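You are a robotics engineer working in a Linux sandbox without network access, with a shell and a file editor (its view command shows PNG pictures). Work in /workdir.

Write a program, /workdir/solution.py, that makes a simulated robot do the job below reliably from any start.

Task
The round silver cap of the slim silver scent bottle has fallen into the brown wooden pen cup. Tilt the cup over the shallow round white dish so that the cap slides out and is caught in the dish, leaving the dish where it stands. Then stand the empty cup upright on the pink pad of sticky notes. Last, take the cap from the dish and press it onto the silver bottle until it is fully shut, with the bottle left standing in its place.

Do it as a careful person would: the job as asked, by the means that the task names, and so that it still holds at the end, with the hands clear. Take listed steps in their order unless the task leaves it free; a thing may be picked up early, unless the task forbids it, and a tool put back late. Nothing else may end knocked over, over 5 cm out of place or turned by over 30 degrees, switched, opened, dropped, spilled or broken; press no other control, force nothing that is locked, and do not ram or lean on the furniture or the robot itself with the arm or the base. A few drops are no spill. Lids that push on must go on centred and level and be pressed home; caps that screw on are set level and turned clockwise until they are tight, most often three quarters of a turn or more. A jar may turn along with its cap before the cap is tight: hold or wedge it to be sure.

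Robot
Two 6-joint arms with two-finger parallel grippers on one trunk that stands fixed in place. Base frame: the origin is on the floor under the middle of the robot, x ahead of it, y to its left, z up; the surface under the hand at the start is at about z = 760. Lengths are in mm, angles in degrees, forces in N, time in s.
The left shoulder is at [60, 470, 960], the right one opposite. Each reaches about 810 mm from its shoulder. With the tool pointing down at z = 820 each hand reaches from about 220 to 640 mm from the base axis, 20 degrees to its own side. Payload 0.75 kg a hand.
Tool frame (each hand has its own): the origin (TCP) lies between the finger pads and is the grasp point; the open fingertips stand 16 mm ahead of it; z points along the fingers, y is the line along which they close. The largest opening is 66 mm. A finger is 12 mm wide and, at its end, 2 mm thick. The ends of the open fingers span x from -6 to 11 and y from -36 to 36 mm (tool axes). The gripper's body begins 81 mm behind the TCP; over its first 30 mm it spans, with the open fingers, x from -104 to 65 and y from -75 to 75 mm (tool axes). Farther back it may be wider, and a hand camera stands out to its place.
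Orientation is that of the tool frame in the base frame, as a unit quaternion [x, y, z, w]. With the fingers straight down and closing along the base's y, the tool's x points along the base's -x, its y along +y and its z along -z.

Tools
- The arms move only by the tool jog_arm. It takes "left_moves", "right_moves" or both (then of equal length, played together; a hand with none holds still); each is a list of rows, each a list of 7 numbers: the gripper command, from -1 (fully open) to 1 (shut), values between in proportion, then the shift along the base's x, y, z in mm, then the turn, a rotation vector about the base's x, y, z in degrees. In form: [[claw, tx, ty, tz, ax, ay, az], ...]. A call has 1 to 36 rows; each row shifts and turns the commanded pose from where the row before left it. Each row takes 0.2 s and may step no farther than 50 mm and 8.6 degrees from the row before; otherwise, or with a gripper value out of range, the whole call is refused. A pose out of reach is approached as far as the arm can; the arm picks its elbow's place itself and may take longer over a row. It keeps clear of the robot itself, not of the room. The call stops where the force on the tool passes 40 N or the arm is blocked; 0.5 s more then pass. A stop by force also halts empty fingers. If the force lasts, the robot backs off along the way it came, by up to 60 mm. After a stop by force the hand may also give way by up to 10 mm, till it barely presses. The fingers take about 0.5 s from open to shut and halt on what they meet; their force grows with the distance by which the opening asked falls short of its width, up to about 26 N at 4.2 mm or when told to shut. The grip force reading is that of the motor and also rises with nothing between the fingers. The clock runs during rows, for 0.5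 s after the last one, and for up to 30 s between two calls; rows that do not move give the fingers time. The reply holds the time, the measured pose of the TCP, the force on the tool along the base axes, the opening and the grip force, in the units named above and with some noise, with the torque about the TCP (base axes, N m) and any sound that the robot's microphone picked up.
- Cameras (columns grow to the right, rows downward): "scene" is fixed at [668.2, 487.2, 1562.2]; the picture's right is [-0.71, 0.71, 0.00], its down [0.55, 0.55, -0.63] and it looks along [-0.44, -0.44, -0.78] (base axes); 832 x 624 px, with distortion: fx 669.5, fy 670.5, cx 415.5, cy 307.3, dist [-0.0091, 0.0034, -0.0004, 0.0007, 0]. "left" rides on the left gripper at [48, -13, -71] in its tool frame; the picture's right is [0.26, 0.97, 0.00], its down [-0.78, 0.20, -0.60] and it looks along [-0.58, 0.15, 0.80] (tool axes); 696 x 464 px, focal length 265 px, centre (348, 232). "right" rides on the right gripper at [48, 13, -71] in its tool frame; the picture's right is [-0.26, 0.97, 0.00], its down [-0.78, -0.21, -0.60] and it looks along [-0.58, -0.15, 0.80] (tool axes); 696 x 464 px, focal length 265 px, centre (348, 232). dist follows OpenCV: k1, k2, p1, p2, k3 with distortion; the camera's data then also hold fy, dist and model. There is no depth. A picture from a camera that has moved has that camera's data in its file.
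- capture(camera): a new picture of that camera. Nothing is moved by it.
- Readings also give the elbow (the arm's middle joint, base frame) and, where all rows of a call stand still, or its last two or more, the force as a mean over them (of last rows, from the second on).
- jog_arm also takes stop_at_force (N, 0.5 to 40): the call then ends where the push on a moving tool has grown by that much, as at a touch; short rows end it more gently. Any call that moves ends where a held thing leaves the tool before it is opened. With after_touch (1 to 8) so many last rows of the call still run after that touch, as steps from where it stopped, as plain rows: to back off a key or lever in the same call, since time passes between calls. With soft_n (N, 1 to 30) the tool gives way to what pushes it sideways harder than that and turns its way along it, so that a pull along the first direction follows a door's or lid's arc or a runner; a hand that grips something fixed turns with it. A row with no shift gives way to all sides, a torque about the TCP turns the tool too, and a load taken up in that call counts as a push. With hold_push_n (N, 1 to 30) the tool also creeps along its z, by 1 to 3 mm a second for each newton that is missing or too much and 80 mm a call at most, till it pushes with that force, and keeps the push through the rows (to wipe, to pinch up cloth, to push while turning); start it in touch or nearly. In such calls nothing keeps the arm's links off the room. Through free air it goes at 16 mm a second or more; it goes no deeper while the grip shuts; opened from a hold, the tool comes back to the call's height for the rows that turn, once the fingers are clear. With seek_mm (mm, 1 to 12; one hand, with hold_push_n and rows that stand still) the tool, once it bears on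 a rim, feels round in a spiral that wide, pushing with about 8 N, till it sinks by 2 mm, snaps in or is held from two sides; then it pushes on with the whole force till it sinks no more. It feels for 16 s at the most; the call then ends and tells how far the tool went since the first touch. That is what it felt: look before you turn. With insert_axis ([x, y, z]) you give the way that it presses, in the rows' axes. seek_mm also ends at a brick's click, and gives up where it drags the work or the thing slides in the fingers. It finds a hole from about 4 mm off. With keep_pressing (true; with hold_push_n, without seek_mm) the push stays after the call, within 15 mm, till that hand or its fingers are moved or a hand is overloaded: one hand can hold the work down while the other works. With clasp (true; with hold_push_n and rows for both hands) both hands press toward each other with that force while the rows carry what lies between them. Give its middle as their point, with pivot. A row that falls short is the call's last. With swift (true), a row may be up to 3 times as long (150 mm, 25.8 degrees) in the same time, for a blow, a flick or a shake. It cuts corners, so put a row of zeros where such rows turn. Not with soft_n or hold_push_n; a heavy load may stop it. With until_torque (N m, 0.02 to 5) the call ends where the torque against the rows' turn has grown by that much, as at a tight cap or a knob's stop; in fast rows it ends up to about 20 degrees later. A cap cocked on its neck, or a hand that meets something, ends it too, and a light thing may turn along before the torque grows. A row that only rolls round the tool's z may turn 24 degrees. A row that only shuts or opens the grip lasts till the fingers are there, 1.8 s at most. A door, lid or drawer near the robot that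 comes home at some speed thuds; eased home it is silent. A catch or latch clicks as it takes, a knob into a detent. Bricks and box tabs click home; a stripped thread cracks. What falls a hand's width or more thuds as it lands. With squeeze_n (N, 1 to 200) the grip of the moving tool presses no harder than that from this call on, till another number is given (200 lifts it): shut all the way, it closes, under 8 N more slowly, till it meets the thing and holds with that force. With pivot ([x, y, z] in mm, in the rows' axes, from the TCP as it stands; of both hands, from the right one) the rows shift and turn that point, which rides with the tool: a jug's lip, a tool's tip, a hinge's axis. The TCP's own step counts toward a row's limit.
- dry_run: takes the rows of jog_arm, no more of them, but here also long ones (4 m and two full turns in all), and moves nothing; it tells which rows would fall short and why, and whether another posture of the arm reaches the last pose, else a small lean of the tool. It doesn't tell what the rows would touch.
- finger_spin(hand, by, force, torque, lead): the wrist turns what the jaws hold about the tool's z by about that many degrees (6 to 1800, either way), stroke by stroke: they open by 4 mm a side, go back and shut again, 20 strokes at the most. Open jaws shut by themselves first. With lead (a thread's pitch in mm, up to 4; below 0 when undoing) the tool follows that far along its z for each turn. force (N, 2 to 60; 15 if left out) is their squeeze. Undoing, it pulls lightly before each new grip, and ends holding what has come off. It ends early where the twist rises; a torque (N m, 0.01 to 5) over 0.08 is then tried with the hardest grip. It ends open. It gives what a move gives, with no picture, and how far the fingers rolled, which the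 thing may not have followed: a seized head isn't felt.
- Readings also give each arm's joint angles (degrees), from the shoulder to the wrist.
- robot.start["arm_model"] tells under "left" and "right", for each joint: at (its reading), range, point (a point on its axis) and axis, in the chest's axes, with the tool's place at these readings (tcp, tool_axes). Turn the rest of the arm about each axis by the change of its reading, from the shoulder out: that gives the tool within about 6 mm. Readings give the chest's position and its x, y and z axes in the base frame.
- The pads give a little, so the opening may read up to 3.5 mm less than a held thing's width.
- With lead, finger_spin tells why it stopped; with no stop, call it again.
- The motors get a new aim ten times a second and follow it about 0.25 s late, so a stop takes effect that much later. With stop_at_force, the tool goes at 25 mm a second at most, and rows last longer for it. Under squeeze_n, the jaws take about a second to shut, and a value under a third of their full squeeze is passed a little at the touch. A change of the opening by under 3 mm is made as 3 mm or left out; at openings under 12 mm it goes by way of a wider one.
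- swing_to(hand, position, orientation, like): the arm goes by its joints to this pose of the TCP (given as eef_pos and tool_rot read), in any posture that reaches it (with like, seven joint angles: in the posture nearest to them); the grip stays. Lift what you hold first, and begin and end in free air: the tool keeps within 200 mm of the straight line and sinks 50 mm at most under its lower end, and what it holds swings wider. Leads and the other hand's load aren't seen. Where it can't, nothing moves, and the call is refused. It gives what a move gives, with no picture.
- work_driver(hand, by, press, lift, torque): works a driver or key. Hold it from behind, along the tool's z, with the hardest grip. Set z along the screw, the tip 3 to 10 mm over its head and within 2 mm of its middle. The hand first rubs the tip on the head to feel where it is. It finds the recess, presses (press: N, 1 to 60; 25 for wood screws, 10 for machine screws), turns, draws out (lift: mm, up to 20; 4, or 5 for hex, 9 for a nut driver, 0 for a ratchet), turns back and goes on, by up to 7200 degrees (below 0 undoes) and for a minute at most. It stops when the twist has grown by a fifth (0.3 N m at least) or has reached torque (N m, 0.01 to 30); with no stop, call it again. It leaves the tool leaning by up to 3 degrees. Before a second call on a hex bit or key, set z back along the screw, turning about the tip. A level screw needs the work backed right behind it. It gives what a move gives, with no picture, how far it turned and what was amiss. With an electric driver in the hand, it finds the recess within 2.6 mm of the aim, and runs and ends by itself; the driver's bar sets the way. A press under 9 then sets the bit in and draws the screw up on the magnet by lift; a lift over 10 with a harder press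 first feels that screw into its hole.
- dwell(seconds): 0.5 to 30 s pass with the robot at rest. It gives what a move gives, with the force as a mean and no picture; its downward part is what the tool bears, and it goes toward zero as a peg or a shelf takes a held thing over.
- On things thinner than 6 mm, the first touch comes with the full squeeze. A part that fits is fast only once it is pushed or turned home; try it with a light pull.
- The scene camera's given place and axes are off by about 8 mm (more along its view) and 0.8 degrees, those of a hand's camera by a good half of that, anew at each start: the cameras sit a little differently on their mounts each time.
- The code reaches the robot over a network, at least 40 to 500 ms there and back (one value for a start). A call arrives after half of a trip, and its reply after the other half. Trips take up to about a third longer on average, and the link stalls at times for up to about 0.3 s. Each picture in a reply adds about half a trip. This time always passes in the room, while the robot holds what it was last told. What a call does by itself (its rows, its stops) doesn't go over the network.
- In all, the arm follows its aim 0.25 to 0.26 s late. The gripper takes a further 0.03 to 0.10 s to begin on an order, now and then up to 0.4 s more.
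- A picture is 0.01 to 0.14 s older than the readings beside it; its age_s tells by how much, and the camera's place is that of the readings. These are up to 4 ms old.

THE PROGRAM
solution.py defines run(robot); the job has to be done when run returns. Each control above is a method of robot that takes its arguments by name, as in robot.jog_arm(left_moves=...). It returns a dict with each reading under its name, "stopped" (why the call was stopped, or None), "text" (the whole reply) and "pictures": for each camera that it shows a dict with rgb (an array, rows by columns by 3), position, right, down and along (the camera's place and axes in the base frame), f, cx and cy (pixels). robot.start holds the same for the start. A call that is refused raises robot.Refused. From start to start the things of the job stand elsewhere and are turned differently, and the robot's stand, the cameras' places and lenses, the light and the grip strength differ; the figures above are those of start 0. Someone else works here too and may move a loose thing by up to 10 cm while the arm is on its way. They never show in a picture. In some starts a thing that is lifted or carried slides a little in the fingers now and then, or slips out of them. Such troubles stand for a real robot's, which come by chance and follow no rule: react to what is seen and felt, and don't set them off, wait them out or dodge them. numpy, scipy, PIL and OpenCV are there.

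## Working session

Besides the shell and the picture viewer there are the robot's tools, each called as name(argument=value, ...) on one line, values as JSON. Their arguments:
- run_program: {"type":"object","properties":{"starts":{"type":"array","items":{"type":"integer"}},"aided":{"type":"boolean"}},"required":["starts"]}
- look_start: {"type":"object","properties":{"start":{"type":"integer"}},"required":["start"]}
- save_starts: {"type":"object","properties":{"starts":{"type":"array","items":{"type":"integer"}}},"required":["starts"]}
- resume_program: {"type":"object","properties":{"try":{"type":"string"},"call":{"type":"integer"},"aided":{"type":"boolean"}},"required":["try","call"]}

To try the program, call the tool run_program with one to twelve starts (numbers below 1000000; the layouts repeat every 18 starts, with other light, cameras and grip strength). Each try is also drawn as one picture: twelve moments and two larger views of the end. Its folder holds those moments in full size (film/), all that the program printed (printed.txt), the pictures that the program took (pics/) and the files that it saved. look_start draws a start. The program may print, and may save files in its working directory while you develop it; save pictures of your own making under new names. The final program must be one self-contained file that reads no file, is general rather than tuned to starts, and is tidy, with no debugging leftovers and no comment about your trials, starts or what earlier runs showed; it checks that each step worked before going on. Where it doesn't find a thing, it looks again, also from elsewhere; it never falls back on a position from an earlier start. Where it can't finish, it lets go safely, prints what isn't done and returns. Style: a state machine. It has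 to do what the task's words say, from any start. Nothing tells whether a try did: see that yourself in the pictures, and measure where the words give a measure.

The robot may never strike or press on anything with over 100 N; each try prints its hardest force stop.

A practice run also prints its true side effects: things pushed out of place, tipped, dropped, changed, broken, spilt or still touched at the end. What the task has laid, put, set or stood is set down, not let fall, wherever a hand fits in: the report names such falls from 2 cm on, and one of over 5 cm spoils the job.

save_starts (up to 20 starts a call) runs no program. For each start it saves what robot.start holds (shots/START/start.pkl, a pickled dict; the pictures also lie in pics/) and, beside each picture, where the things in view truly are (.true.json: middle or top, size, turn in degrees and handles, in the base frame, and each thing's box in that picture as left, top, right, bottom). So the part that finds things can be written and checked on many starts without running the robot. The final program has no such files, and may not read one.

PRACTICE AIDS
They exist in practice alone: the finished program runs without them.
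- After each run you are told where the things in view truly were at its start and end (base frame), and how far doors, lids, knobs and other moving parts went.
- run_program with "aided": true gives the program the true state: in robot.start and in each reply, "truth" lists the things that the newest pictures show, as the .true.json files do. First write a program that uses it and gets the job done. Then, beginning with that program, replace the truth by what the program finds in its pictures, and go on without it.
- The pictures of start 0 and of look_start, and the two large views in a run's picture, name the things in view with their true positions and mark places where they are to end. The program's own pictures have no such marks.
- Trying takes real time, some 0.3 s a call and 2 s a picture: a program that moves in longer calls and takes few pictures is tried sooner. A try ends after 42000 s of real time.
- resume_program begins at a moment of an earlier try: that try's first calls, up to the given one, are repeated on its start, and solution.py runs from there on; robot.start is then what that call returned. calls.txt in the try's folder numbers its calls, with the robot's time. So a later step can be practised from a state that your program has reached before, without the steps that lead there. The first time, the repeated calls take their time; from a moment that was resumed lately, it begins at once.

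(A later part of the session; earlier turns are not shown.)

View /workdir/runs/100_start713/film.png

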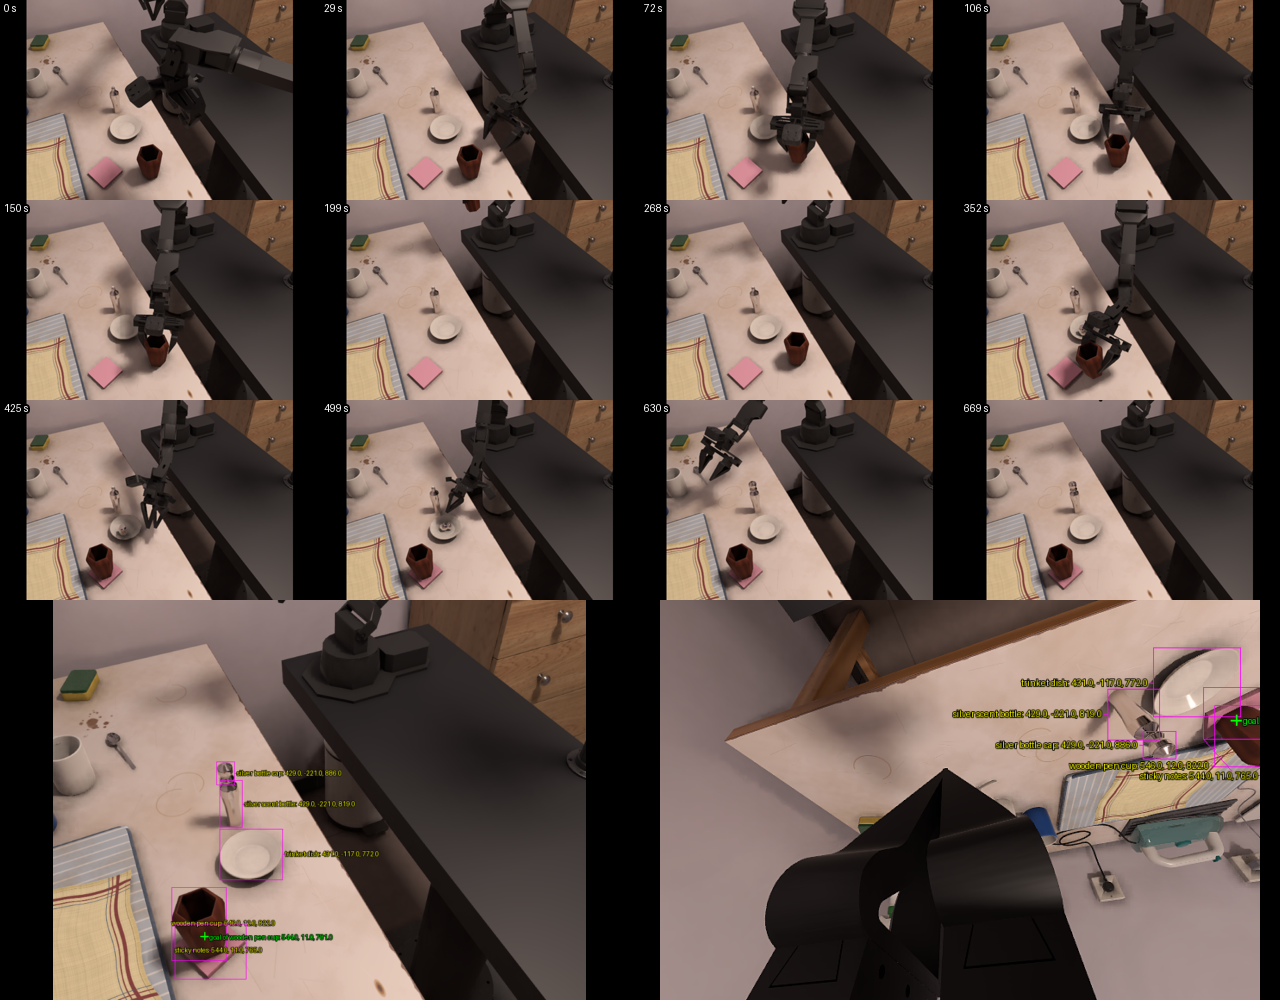

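```bash
cd /workdir; cat dev/p15.py; head -120 runs/100_start713/calls.txt | awk '{printf "%s:%s:%s  ", $1,$2,substr($4,1,3)}'; echo; ls runs/100_start713/pics | grep png | head -60 | tr '\n' ' '; sed -n 790,915p solution.py
```

```text
from lib import *
from rp import saved
cams,lay=pickle.load(open('/workdir/tmp/cams.pkl','rb'))
run=int(sys.argv[1]); ims=[]
for d in sorted(glob.glob(f'/workdir/runs/{run:03d}_*')):
    s=int(d.split('start')[-1]); p=saved(d,'000_scene'); L=lay[s%18]; out=[]; first=None
    for f in sorted(glob.glob(d+'/film/*.png'))[1:]:
        im=cv2.imread(f)[:,:,::-1]; v=View(dict(p,rgb=cv2.resize(im,p['rgb'].shape[1::-1])))
        g=first if first is not None else track(v,DISH,tpose(L[NAMES['dish']]),15,.7).frame
        se=track(v,DISH,g,6,.5); c=v.at_height(v.pixels(carry(se.frame,UP*23)),783)
        if first is None: first,c0=se.frame,c
        out.append(f"{os.path.basename(f)[3:-4]}:{size(c-c0):.0f}" +('?' if se.fit<.6 else ''))
    b=track(v,CAPPED,tpose(L[NAMES['bottle']]),15,.7)
    print(s,*out,'| capped fit %.2f'%b.fit)
    ims.append(draw(v,[],at=carry(b.frame,UP*75),z=3.2,w=260,h=300,text=str(s)))
sheet(ims,6)
1:0.2:cap  2:0.6:cap  3:5.6:jog  4:5.8:cap  5:9.8:jog  6:10.1:cap  7:10.5:cap  8:10.8:cap  9:23.4:jog  10:24.8:swi  11:27.5:jog  12:28.8:jog  13:29.1:cap  14:29.6:cap  15:34.9:jog  16:35.9:jog  17:36.8:jog  18:37.0:cap  19:38.8:jog  20:39.0:cap  21:40.7:jog  22:41.0:cap  23:42.1:jog  24:43.0:jog  25:44.6:jog  26:45.9:jog  27:46.1:cap  28:51.4:jog  29:51.6:cap  30:57.5:jog  31:58.9:swi  32:61.8:jog  33:62.1:cap  34:65.3:jog  35:65.6:cap  36:66.6:cap  37:67.1:cap  38:72.3:jog  39:73.2:jog  40:73.4:cap  41:75.6:jog  42:76.5:jog  43:76.8:cap  44:79.3:jog  45:80.5:jog  46:82.0:jog  47:84.4:jog  48:85.6:jog  49:87.1:jog  50:88.8:jog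  51:90.5:jog  52:90.8:cap  53:95.0:jog  54:96.3:swi  55:98.8:jog  56:100.2:jog  57:100.4:cap  58:100.9:cap  59:105.5:jog  60:106.5:jog  61:106.7:cap  62:108.5:jog  63:108.8:cap  64:110.5:jog  65:111.4:jog  66:111.6:cap  67:112.7:jog  68:114.3:jog  69:116.2:jog  70:116.4:cap  71:120.5:jog  72:121.9:swi  73:124.8:jog  74:125.0:cap  75:126.1:cap  76:126.6:cap  77:131.9:jog  78:132.8:jog  79:133.7:jog  80:134.7:jog  81:135.6:jog  82:136.8:jog  83:137.0:cap  84:139.3:jog  85:139.5:cap  86:142.1:jog  87:143.4:jog  88:144.8:jog  89:147.1:jog  90:148.3:jog  91:149.6:jog  92:151.1:jog  93:152.9:jog  94:153.1:cap  95:155.9:jog  96:157.3:swi  97:160.0:jog  98:161.3:jog  99:161.6:cap  100:162.1:cap  101:167.4:jog  102:168.4:jog  103:168.6:cap  104:170.3:jog  105:171.3:jog  106:171.5:cap  107:173.4:jog  108:173.6:cap  109:174.9:jog  110:175.8:jog  111:177.3:jog  112:178.7:jog  113:178.9:cap  114:185.0:jog  115:185.3:cap  116:188.3:jog  117:192.4:jog  118:194.0:swi  119:198.7:jog  120:198.9:cap  
000_left.png 000_right.png 000_scene.png 001_scene.png 002_left.png 005_right.png 007_scene.png 008_left.png 009_right.png 016_scene.png 017_right.png 022_right.png 024_right.png 027_right.png 033_right.png 036_right.png 041_right.png 044_right.png 045_scene.png 046_right.png 050_right.png 053_right.png 065_right.png 071_scene.png 072_right.png 076_right.png 078_right.png 081_right.png 086_right.png 091_right.png 092_scene.png 093_right.png 101_right.png 103_right.png 114_right.png 120_scene.png 121_right.png 124_right.png 128_right.png 130_right.png 135_right.png 138_right.png 144_scene.png 149_right.png 151_scene.png 153_scene.png 155_scene.png 161_scene.png 174_scene.png 179_scene.png 180_right.png 183_right.png 186_right.png 188_right.png 193_right.png 195_right.png 196_scene.png 210_right.png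 212_scene.png 216_scene.png 
# ---------------------------------------------------------------- keeping clear

def finger_corners(opening):
    """Sets of points on both fingers in the tool's frame, each with the room that it needs."""
    depths = np.array([16, 8, 0, -8, -16, -27, -38, -50, -70])
    sides = np.interp(depths, [-70, -25, 16], [-28, -17, -3]), np.interp(depths, [-70, -15, 16], [28, 14.5, 8.5])
    faces = np.interp(depths, [-70, -25, -10], [6, 4, 0]), np.interp(depths, [-50, -15, 16], [30, 15.5, 2.5])
    points = np.vstack([np.c_[x, sign * (opening / 2 + y), depths] for x in sides for y in faces for sign in (1, -1)])
    needs = np.interp(points[:, 2], [-50, -15, 16], [8, 4, 1])
    return [(points[needs == need], need) for need in np.unique(needs)]


class Load:
    """A held thing, its pose in the tool's frame, and how well that fitted the last picture."""

    def __init__(self, shape, frame, fit=math.inf):
        self.shape, self.frame, self.fit = shape, frame, fit
        rings = np.linspace(0, shape.height, 2 + int(shape.height / 20))
        radii = np.interp(rings, shape.profile[:, 1], shape.profile[:, 0])
        self.points = carry(frame, np.vstack([shape.hull] + [ring_points(r, z, 12)[0] for r, z in zip(radii, rings)]))

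    def differs(self, other):
        """Whether it sits so differently in the fingers that a plan made for the other does not hold."""
        shift = carry(self.frame - other.frame, self.shape.middle)
        return size(shift) > 5 or angle_between(self.frame[:3, 2], other.frame[:3, 2]) > 5


class Room:
    """What a hand has to keep clear of: the table, the robot's own deck, the things of the job,
    the unknown clutter that may stand farther off than back, and balls that cover the other arm."""
    DECK_EDGE, DECK_TOP = 195.0, 835.0
    LOW_CLUTTER, TALL_CLUTTER = 12.0, 130.0

    def __init__(self, things, back, balls=()):
        self.things = {shape: inverse(frame) for shape, frame in things.items()}
        self.back, self.balls = back, balls

    def gaps(self, points, skip=()):
        """How near the points come to each obstacle."""
        x, z = points[..., 0], points[..., 2]
        found = {"table": z - TABLE, "deck": np.maximum(x - self.DECK_EDGE, z - self.DECK_TOP),
                 "clutter": np.maximum(self.back - x, z - TABLE - self.TALL_CLUTTER)}
        found |= {shape: shape.distance(carry(into, points))
                  for shape, into in self.things.items() if shape not in skip}
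        if self.balls:
            found["arm"] = np.array([np.linalg.norm(points - place, axis=-1) - radius for place, radius in self.balls])
        return {obstacle: float(gaps.min()) for obstacle, gaps in found.items()}

    def margins(self, arm, path, opening=66.0, load=None, touching=()):
        """The room to spare from each obstacle along a path; fingers and load may meet the things in touching."""
        links = [arm.links(posture) for posture in path]
        tools = np.array([tool for _, _, tool in links])

        def placed(points):
            return points @ tools[:, :3, :3].transpose(0, 2, 1) + tools[:, None, :3, 3]

        parts = [(np.array([np.linspace(wrist, elbow, 8) for elbow, wrist, _ in links]), 45, ())]
        parts += [(placed(points), need, touching) for points, need in finger_corners(opening)]
        parts += [(placed(load.points), 0, touching)] if load else []
        spare = {obstacle: gap - (self.LOW_CLUTTER if obstacle == "table" else 8)
                 for obstacle, gap in self.gaps(placed(arm.body)).items()}
        for points, need, skip in parts:
            for obstacle, gap in self.gaps(points, skip).items():
                spare[obstacle] = min(spare[obstacle], gap - need)
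        return spare

    def clearance(self, *arguments, **options):
        return min(self.margins(*arguments, **options).values())


def raised(arm, posture, lift):
    """A posture with the tool higher up, drawn in towards the shoulder as far as need be."""
    frame = arm.forward(posture)
    inward = unit((arm.shoulder - arm.links(posture)[1]) * [1, 1, 0])
    for draw in (0, 20, 50):
        found = arm.posture(shifted(frame, UP * lift + inward * draw), posture)
        if found is not None:
            return found
    return posture - [0, lift / 8, 0, 0, 0, 0]


def route(arm, room, start, goal, opening=66.0, load=None, steepest=180.0):
    """A path through free air, over whatever is in the way, or None. It comes
    close to an obstacle only if its ends do, and leans the load by steepest at most."""
    ends = room.margins(arm, [start, goal], opening, load)
    best, best_merit = None, -math.inf
    for first, last in ((0, 0), (40, 0), (0, 40), (40, 40), (100, 0), (0, 100), (100, 40), (40, 100), (100, 100),
                        (170, 100), (100, 170), (170, 170)):
        corners = [start, *[raised(arm, p, lift) for p, lift in ((start, first), (goal, last)) if lift], goal]
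        path = [posture for a, b in zip(corners, corners[1:]) for posture in blend(a, b)]
        leans = [angle_between((arm.forward(p) @ load.frame)[:3, 2], UP) for p in path] if load else [0]
        spare = room.margins(arm, path, opening, load)
        if max(leans) > max(steepest, leans[0] + 3) or any(spare[each] < min(ends[each] - 2, 6) for each in ends):
            continue
        midway = room.margins(arm, path[3:-3], opening, load) if len(path) > 6 else ends
        lack = (sum(max(0.0, min(ends[each] - 2, 35) - spare[each]) for each in ends)
                + sum(max(0.0, 35 - gap) for gap in midway.values()) * (len(path) > 6))
        if -lack - 0.15 * len(path) > best_merit:
            best, best_merit = path, -lack - 0.15 * len(path)
            if lack < 1:
                break
    return best


# ---------------------------------------------------------------- plans

POURING_TILTS = (50, 70, 90, 100, 110, 120, 130, 138, 146, 153)
CAP_HOLDS = {0: 4, 12: 1, 25: 0, 37: 1, 47: 3, 55: 6}
TURNING_HOLDS = list(itertools.product((0, 25, -25, 40, 52, -45, -60), (0, 180)))
CAP_RESTS = [aim(heading, 0)[:, 2] for heading in range(0, 360, 15)] + [UP]
STANDING_LEANS, LYING_LEAN = (0, 5, 10, 15, 20), 84
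HOOKING_LEAN, SLANT = 17.0, 0.4
BERTH = 10.0


class Move:
    """A straight approach that an arm can make: its postures, its first and last pose, and its merit."""

    def __init__(self, arm, path, spare, berth):
        self.arm, self.path, self.spare, self.berth = arm, path, spare, berth
        self.start, self.end = arm.forward(path[0]), arm.forward(path[-1])
        leeway = min(arm.leeway(posture) for posture in path)
        wrist = min(abs(posture[4]) for posture in path)
        stretch = max(0.0, *(66 - posture[2] for posture in path))
        twist = abs(path[-1][3]) + abs(path[-1][5])
```

```bash
cd /workdir; python3 - <<'EOF'
import cv2,glob,numpy as np,os
fs=sorted(glob.glob('runs/100_start713/pics/*_right.png'))[3:35]
ims=[]
for f in fs:
    im=cv2.resize(cv2.imread(f),(232,155),interpolation=cv2.INTER_AREA); im=(255*(im/255)**0.7).astype(np.uint8); cv2.putText(im,os.path.basename(f)[:3],(4,16),0,.5,(0,255,255),1); ims.append(im)
while len(ims)%6: ims.append(ims[0]*0)
cv2.imwrite('tmp/n.png',np.vstack([np.hstack(ims[i:i+6]) for i in range(0,len(ims),6)]))
EOF
cd dev; python3 p15.py 100; cd ..; sed -n 950,1035p solution.py; sed -n 1385,1462p solution.py
```

```text
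712 11s:0 39s:1? 64s:13? 89s:10? 109s:1 133s:14 162s:14? 202s:1? 238s:1 299s:1? 317s:0 | capped fit 0.39
713 29s:0 72s:1? 106s:0? 150s:0? 199s:0 268s:0 352s:0? 425s:0 499s:0? 630s:0 669s:0 | capped fit 0.48
714 24s:0 36s:0 62s:10? 87s:8? 124s:0 134s:0 186s:1? 226s:0 288s:0? 338s:0? 391s:0 | capped fit 0.18
715 22s:0? 35s:9? 60s:4? 82s:13? 111s:0? 120s:0? 178s:4? 210s:10? 264s:1? 310s:0? 359s:0 | capped fit 0.41
716 22s:0 38s:0 58s:1? 89s:13? 118s:0 144s:0 192s:12? 245s:0? 308s:1? 386s:0 441s:1 | capped fit 0.48
717 21s:0 33s:0 64s:3? 85s:5? 114s:5 132s:3 188s:9? 226s:13? 282s:9 332s:7 393s:3 | capped fit 0.46
718 10s:0 35s:12? 51s:13? 79s:15? 101s:12 120s:12 155s:4? 190s:6? 235s:14? 299s:12? 318s:0 | capped fit 0.13
719 19s:0 37s:0 52s:4? 84s:4? 116s:0? 133s:1? 196s:0? 247s:2 296s:15? 381s:2? 450s:1 | capped fit 0.48
720 25s:0? 37s:0? 62s:1? 87s:1? 106s:1 125s:0? 164s:0? 192s:0? 250s:2? 296s:0? 339s:1? | capped fit 0.37
721 21s:0 38s:0 64s:0 90s:0 108s:0 146s:14? 197s:1? 233s:1? 296s:0? 367s:1? 414s:1 | capped fit 0.43
722 11s:0 34s:0 59s:10 86s:13? 117s:12? 132s:4? 180s:17? 237s:14? 309s:1? 363s:3? 421s:1 | capped fit 0.58
723 29s:0? 50s:0? 91s:0? 106s:0? 142s:1? 175s:0? 274s:1? 341s:4? 470s:2? 556s:2? 586s:2? | capped fit 0.38
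    inward = unit(np.cross(grasp[:3, 1], axis))
    return [shifted(grasp, axis * rise - inward * back) for back, rise in ((92, 20), (55, 7), (25, 2), (0, 0))]


def cup_parting(arm, room, cup):
    """The poses by which open fingers leave the cup. It is too wide for them higher up, so they
    go out sideways, and if they have slid up on it they first go down as far as there is room."""
    axis = cup[:3, 2]
    for drop in np.arange(carry(inverse(cup) @ arm.tool, [3, 0, 4])[2] - 38, 7, -2):
        frames = cup_approach(shifted(arm.tool, -axis * drop), axis)[::-1]
        path = arm.trace(frames, arm.joints)
        if path and room.clearance(arm, path, touching=[CUP]) > -5:
            return frames
    away = cup_approach(arm.tool, axis)[:3]
    return [next((frame for frame in away if arm.trace(straight(arm.tool, frame), arm.joints, -4)), away[0])]


def cup_grasps(arm, room, cup):
    """Grasps from the side, as high up as the cup is slim enough, with the fingers on two of its corners."""
    for side, skew, (pitch, height) in itertools.product(range(6), (0, -5, 5), ((35, 40), (31, 41), (41, 38))):
        axes = aim(60 * side + skew, pitch)
        grasp = cup @ pose(UP * height - axes @ [3, 0, 4], axes)
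        if grasp[2, 2] > -0.5:
            continue
        move = feasible(arm, room, cup_approach(grasp, cup[:3, 2]), 66, touching=[CUP])
        if move and arm.trace([shifted(grasp, UP * 20)], move.path[-1], 6):
            move.merit -= 0.5 * abs(skew) + 0.2 * abs(pitch - 35)
            yield move


def leaning(load, support, heading, lean):
    """The tool's axes, of the given heading, at which the load leans away from the hand over a support."""
    axes = align(load.frame[:3, 2], support[:3, 2])
    axes = turn(support[:3, 2] * wrap(heading - heading_of(axes[:, 1]) + 90)) @ axes
    return turn(about_z(heading)[:, 1] * lean) @ axes


def stood(load, foot, heading, lean):
    """The tool's pose at which the held cup stands on a foot."""
    axes = leaning(load, foot, heading, lean)
    return pose(foot[:3, 3] + UP * 0.3 * lean - axes @ load.frame[:3, 3], axes)


def pad_top(pad):
    return shifted(pad, pad[:3, 2] * PAD.height)


def cup_stand(arm, room, load, foot, leans=STANDING_LEANS):
    """How to set the held cup down and draw the hand away, beginning where the camera sees the place past the cup.
    If the cup has turned so far that the hand would meet the table, it is set down with a lean and rights itself."""
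    for lean in leans:
        moves = []
        for heading in arm.radial(foot[:3, 3]) + np.arange(-75, 76, 15):
            down = stood(load, foot, heading, lean)
            for cost, start in ((0, (-40, 80, 35)), (0, (-40, -80, 35)), (8, (-55, 0, 32))):
                frames = [shifted(down, about_z(heading) @ shift) for shift in (start, UP * 22, UP * (1 + lean / 20))]
                move = feasible(arm, room, frames, 56, load, touching=[PAD], least=-1.0)
                away = move and arm.trace(cup_approach(down, (down @ load.frame)[:3, 2])[::-1], move.path[-1], 6)
                if away and room.clearance(arm, away) > -2 and min(abs(step[4]) for step in away) > arm.STRAIGHT_WRIST:
                    move.foot, move.heading, move.lean, move.merit = foot, heading, lean, move.merit - cost
                    moves.append(move)
        if moves:
            return best_of(moves)
    return None


def free_spots(room, near):
    """Places on the table where the cup can stand well clear of the other things, the nearest first."""
    spots = [np.r_[near[:2], TABLE], *block((340, 500), (-200, 280), (TABLE, TABLE), 40)]
    free = [spot for spot in spots
            if all(shape.distance(carry(into, spot + UP * 5)) > 55 for shape, into in room.things.items())]
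    return [pose(spot) for spot in sorted(free, key=lambda spot: size(spot - near))]


def tipped(load, heading, pitch, side, tilt):
    """The tool's axes at which the held cup leans by tilt, rolled over to the given side.
    As long as its mouth is up, the cup is kept from leaning its weight back towards the palm."""
    axis = load.frame[:3, 2]
    balanced = math.degrees(math.asin(-axis[2] * math.cos(math.radians(tilt))))
    lowest = min(max(pitch, balanced), 178 - tilt - math.degrees(math.asin(-axis[2])))
    down = math.radians(lowest)
    cosine = (math.cos(math.radians(tilt)) + axis[2] * math.sin(down)) / (math.hypot(*axis[:2]) * math.cos(down))
    return aim(heading, lowest, side * math.degrees(math.acos(np.clip(cosine, -1, 1))) - heading_of(-axis))


def cup_pour(arm, room, load, dish):

def could_be_held(shape, frame):
    """Whether a pose in the tool's frame lies between the fingertips, and clear of the palm and the camera."""
    points = carry(inverse(frame), [(3, 0, 8), (0, 0, -72), (48, 0, -71)])
    pinch, palm, camera = shape.distance(points)
    highest = 80 if frame[2, 2] < 0 else 57
    return pinch < 4 and points[0, 2] < highest and min(palm, camera) > 0 and abs(carry(frame, UP * 25)[1]) < 7


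def cup_cover(view, frame):
    """The brown that the cup's silhouette takes in, less what is not brown; near 1 at best."""
    return float((view.wood * view.region(carry(frame, CUP.hull), 4)).sum())


class HeldSighting(Sighting):
    """A sighting between the fingers. The cup's colour counts as well as its edges;
    for the cap, the length of the edges that are in sight counts."""

    def __init__(self, view, shape, frame):
        super().__init__(view, shape, frame)
        if shape is CUP:
            cover = cup_cover(view, frame)
            self.merit, self.sure = self.fit * self.share ** 0.1 + 2 * cover, self.fit > 0.5 and self.fit + cover > 1.35
        else:
            in_sight = self.share * len(view.outline(shape, frame)[0])
            self.merit, self.sure = self.fit * math.sqrt(in_sight / 200), self.fit > 0.4


def best_hold(view, shape, tool, seeds):
    """The best sighting between the fingers that the seeds lead to, or None."""
    for _ in range(2):
        found = [HeldSighting(view, shape, refine([view], shape, seed, Prior(seed, 4, 4))) for seed in seeds]
        found = [each for each in found if each.share > 0.15 and could_be_held(shape, inverse(tool) @ each.frame)]
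        found.sort(key=lambda each: 0.02 * abs(carry(inverse(tool) @ each.frame, UP * 25)[1]) - each.merit)
        seeds = [each.frame for each in found[:4]]
    return found[0] if found else None


def slid_seeds(view, tool, shape, guesses):
    """The likeliest poses of a held thing that has slid and turned a little."""
    pinch = carry(tool, [3, 0, 6])
    seeds = [shifted(turned(guess, turn(tool[:3, 1] * angle), pinch), unit(pinch - view.eye) * depth)
             for guess in guesses for angle in range(-42, 43, 7) for depth in range(-12, 13, 4)]
    return [seed for seed in sweep(view, shape, seeds, 55, 200) if could_be_held(shape, inverse(tool) @ seed)][:30]


def swung_cup_seeds(view, tool):
    """The likeliest of all the poses that the cup can have between the fingers."""
    holds = [inverse(pose(np.array([offset, 0, height]) - aim(0, pitch) @ [3, 0, 6], aim(0, pitch)))
             for pitch in range(-60, 150, 5) for height in range(8, 80, 6) for offset in range(-20, 21, 5)]
    seeds = sorted((tool @ hold for hold in holds if could_be_held(CUP, hold)), key=lambda seed: -cup_cover(view, seed))
    return [refine([view], CUP, seed, Prior(seed, 4, 4), (24, 16, 12, 8)) for seed in seeds[:30]]


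def follow_load(arm, view):
    """Measures anew how the held thing sits in the fingers, between which it may have slid and turned."""
    shape, tool, guess = arm.load.shape, arm.tool, arm.held
    if arm.opening < shape.radius:
        raise Setback(f"the {NAMES[shape]} has slipped out of the fingers")
    seen, others = HeldSighting(view, shape, track(view, shape, guess, 2, 3).frame), []
    if seen.fit < arm.load.fit - 0.06:
        guesses = [guess]
        if shape is CAP and seen.fit < GOOD_FIT[CAP]:
            guesses.append(turned(guess, turn(tool[:3, 1] * 180), carry(guess, CAP.middle)))
        others.append(best_hold(view, shape, tool, slid_seeds(view, tool, shape, guesses)))
    if shape is CUP:
        whole = view.with_nothing_hidden()
        others.append(best_hold(whole, CUP, tool, swung_cup_seeds(whole, tool)))
    other = best_of(others)
    if other and other.merit > seen.merit + 0.03:
        seen = other
    if seen.sure and could_be_held(shape, inverse(tool) @ seen.frame):
        arm.load = Load(shape, inverse(tool) @ seen.frame, seen.fit)
    elif shape is CUP:
        raise Setback("the cup is not made out in the fingers")


def resting(frame, dish):
```

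View /workdir/tmp/n.png

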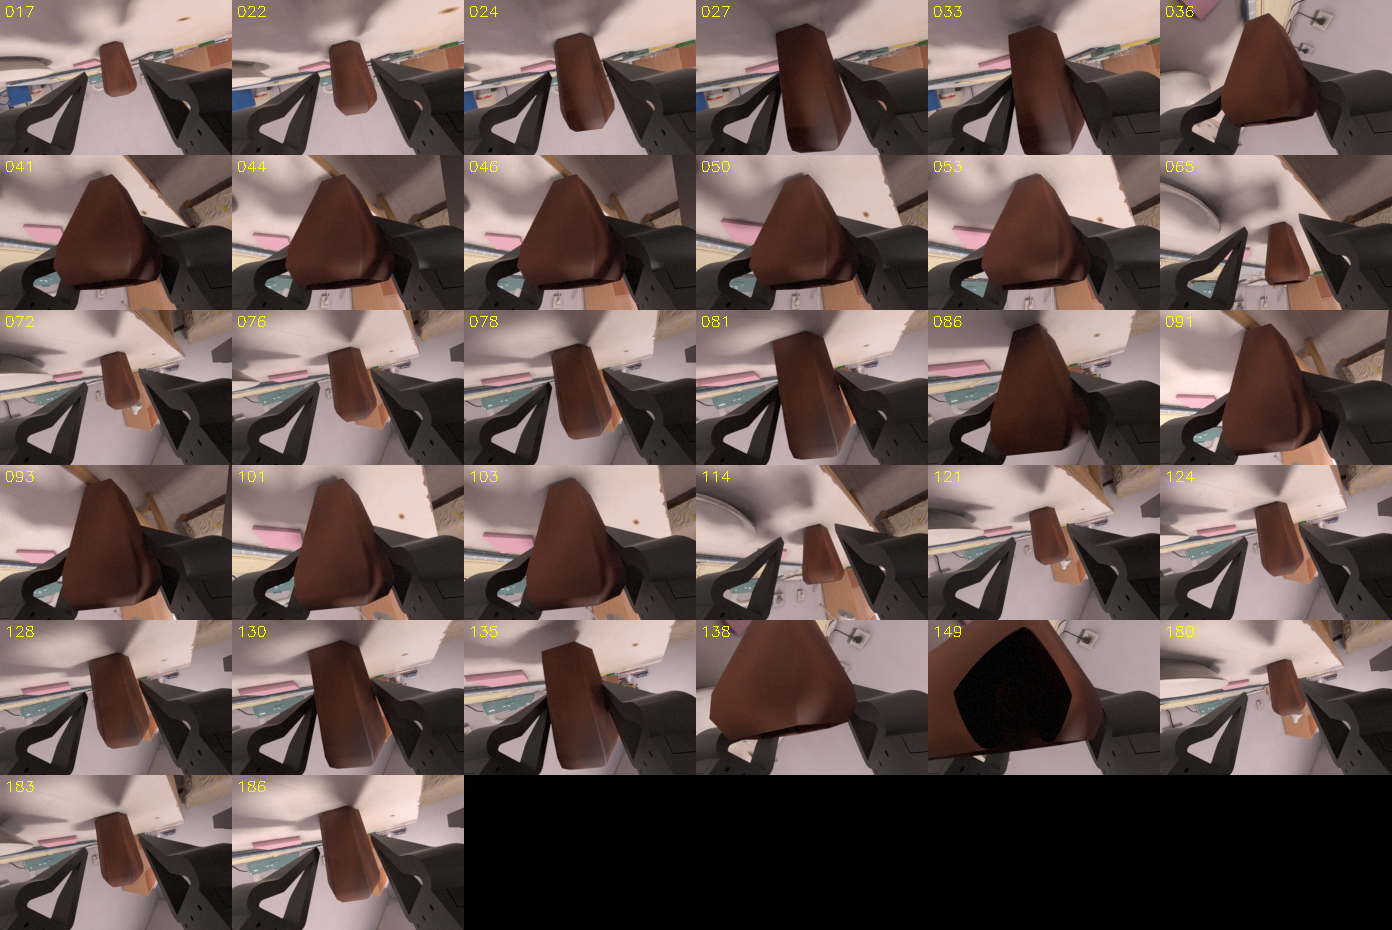

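View /workdir/tmp/m.png

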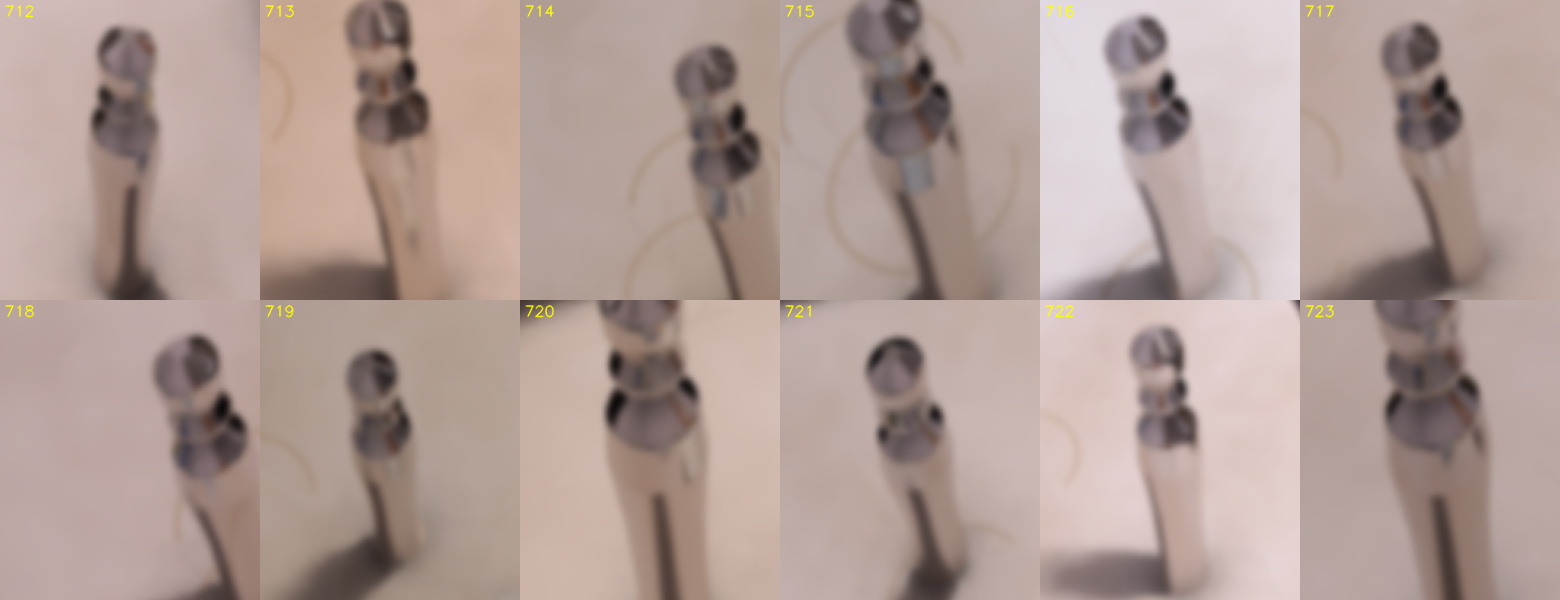

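```bash
cd /workdir; python3 - <<'EOF'
import cv2,glob,numpy as np,os
fs=[f for f in sorted(glob.glob('runs/100_start723/pics/*.png')) if 'scene' not in f][6:]
print(len(fs))
ims=[]
for f in fs[::2][:56]:
    im=cv2.resize(cv2.imread(f),(198,132),interpolation=cv2.INTER_AREA); im=(255*(im/255)**0.7).astype(np.uint8); cv2.putText(im,os.path.basename(f)[:5],(4,16),0,.5,(0,255,255),1); ims.append(im)
while len(ims)%8: ims.append(ims[0]*0)
cv2.imwrite('tmp/n.png',np.vstack([np.hstack(ims[i:i+8]) for i in range(0,len(ims),8)]))
EOF
md5sum solution.py runs/100_start712/solution.py; sed -n 1,24p solution.py; grep -n "open(\|truth\|note(\|pickle\|import \|imwrite\|sleep" solution.py; grep -n "#" solution.py | cut -c1-110; python3 - <<'EOF'
import ast,re,collections
src=open('/workdir/solution.py').read(); t=ast.parse(src)
names=[n.name for n in ast.walk(t) if isinstance(n,(ast.FunctionDef,ast.ClassDef))]+[x.id for n in t.body if isinstance(n,ast.Assign) for tt in n.targets for x in ast.walk(tt) if isinstance(x,ast.Name)]
print('unused:',[n for n in set(names) if len(re.findall(r'\b'+n+r'\b',src))<2])
EOF
```

```text
75
a951ce6c7ff23abd7abf57fe1924ec7e  solution.py
a951ce6c7ff23abd7abf57fe1924ec7e  runs/100_start712/solution.py
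"""Pour the scent bottle's cap from the pen cup into the dish, stand the cup on the
sticky notes, and press the cap onto the bottle.

Lengths are in mm and angles in degrees. A pose is a 4 x 4 matrix in the base frame.
A thing's own frame has its origin in the middle of its foot and z along its axis.
"""
import collections
import contextlib
import copy
import functools
import itertools
import math
import re

import cv2
import numpy as np
from scipy.spatial.transform import Rotation

TABLE = 760.0
UP = np.array([0.0, 0.0, 1.0])


# ---------------------------------------------------------------- rigid motions

7:import collections
8:import contextlib
9:import copy
10:import functools
11:import itertools
12:import math
13:import re
15:import cv2
16:import numpy as np
17:from scipy.spatial.transform import Rotation
23:# ---------------------------------------------------------------- rigid motions
102:# ---------------------------------------------------------------- shapes
103:# outline(eye) gives the edges seen from eye, in the thing's frame: points and tangents.
258:# ---------------------------------------------------------------- fitting shapes to pictures
478:# ---------------------------------------------------------------- the arms
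791:# ---------------------------------------------------------------- keeping clear
895:# ---------------------------------------------------------------- plans
1273:# ---------------------------------------------------------------- finding things
1549:# ---------------------------------------------------------------- what stands where
1666:# ---------------------------------------------------------------- the cap over the bottle
1751:# ---------------------------------------------------------------- the job
1795:    # -- moving about
1871:    # -- looking round
1939:    # -- the cup
2099:    # -- the cap
2231:    # -- the bottle
2365:    # -- when something goes wrong
unused: ['__getitem__']
```

View /workdir/tmp/n.png

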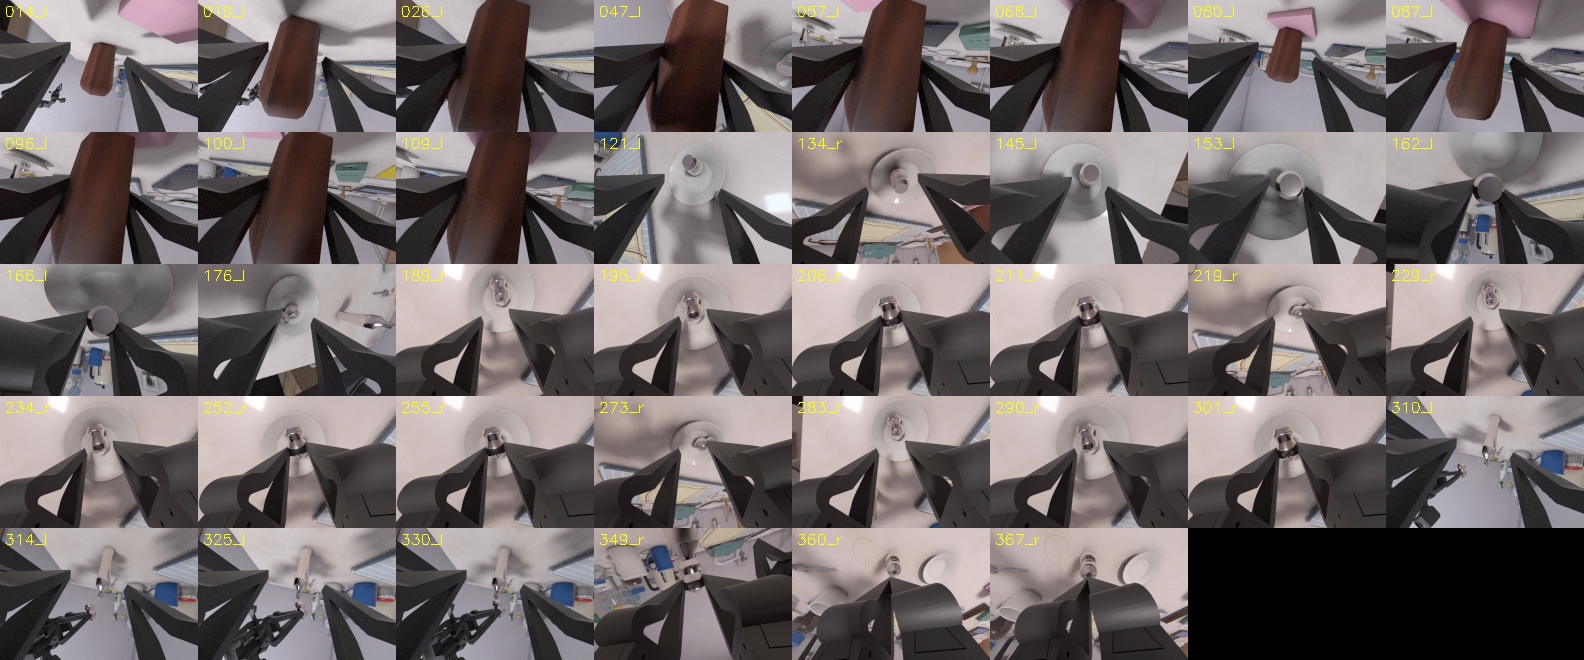

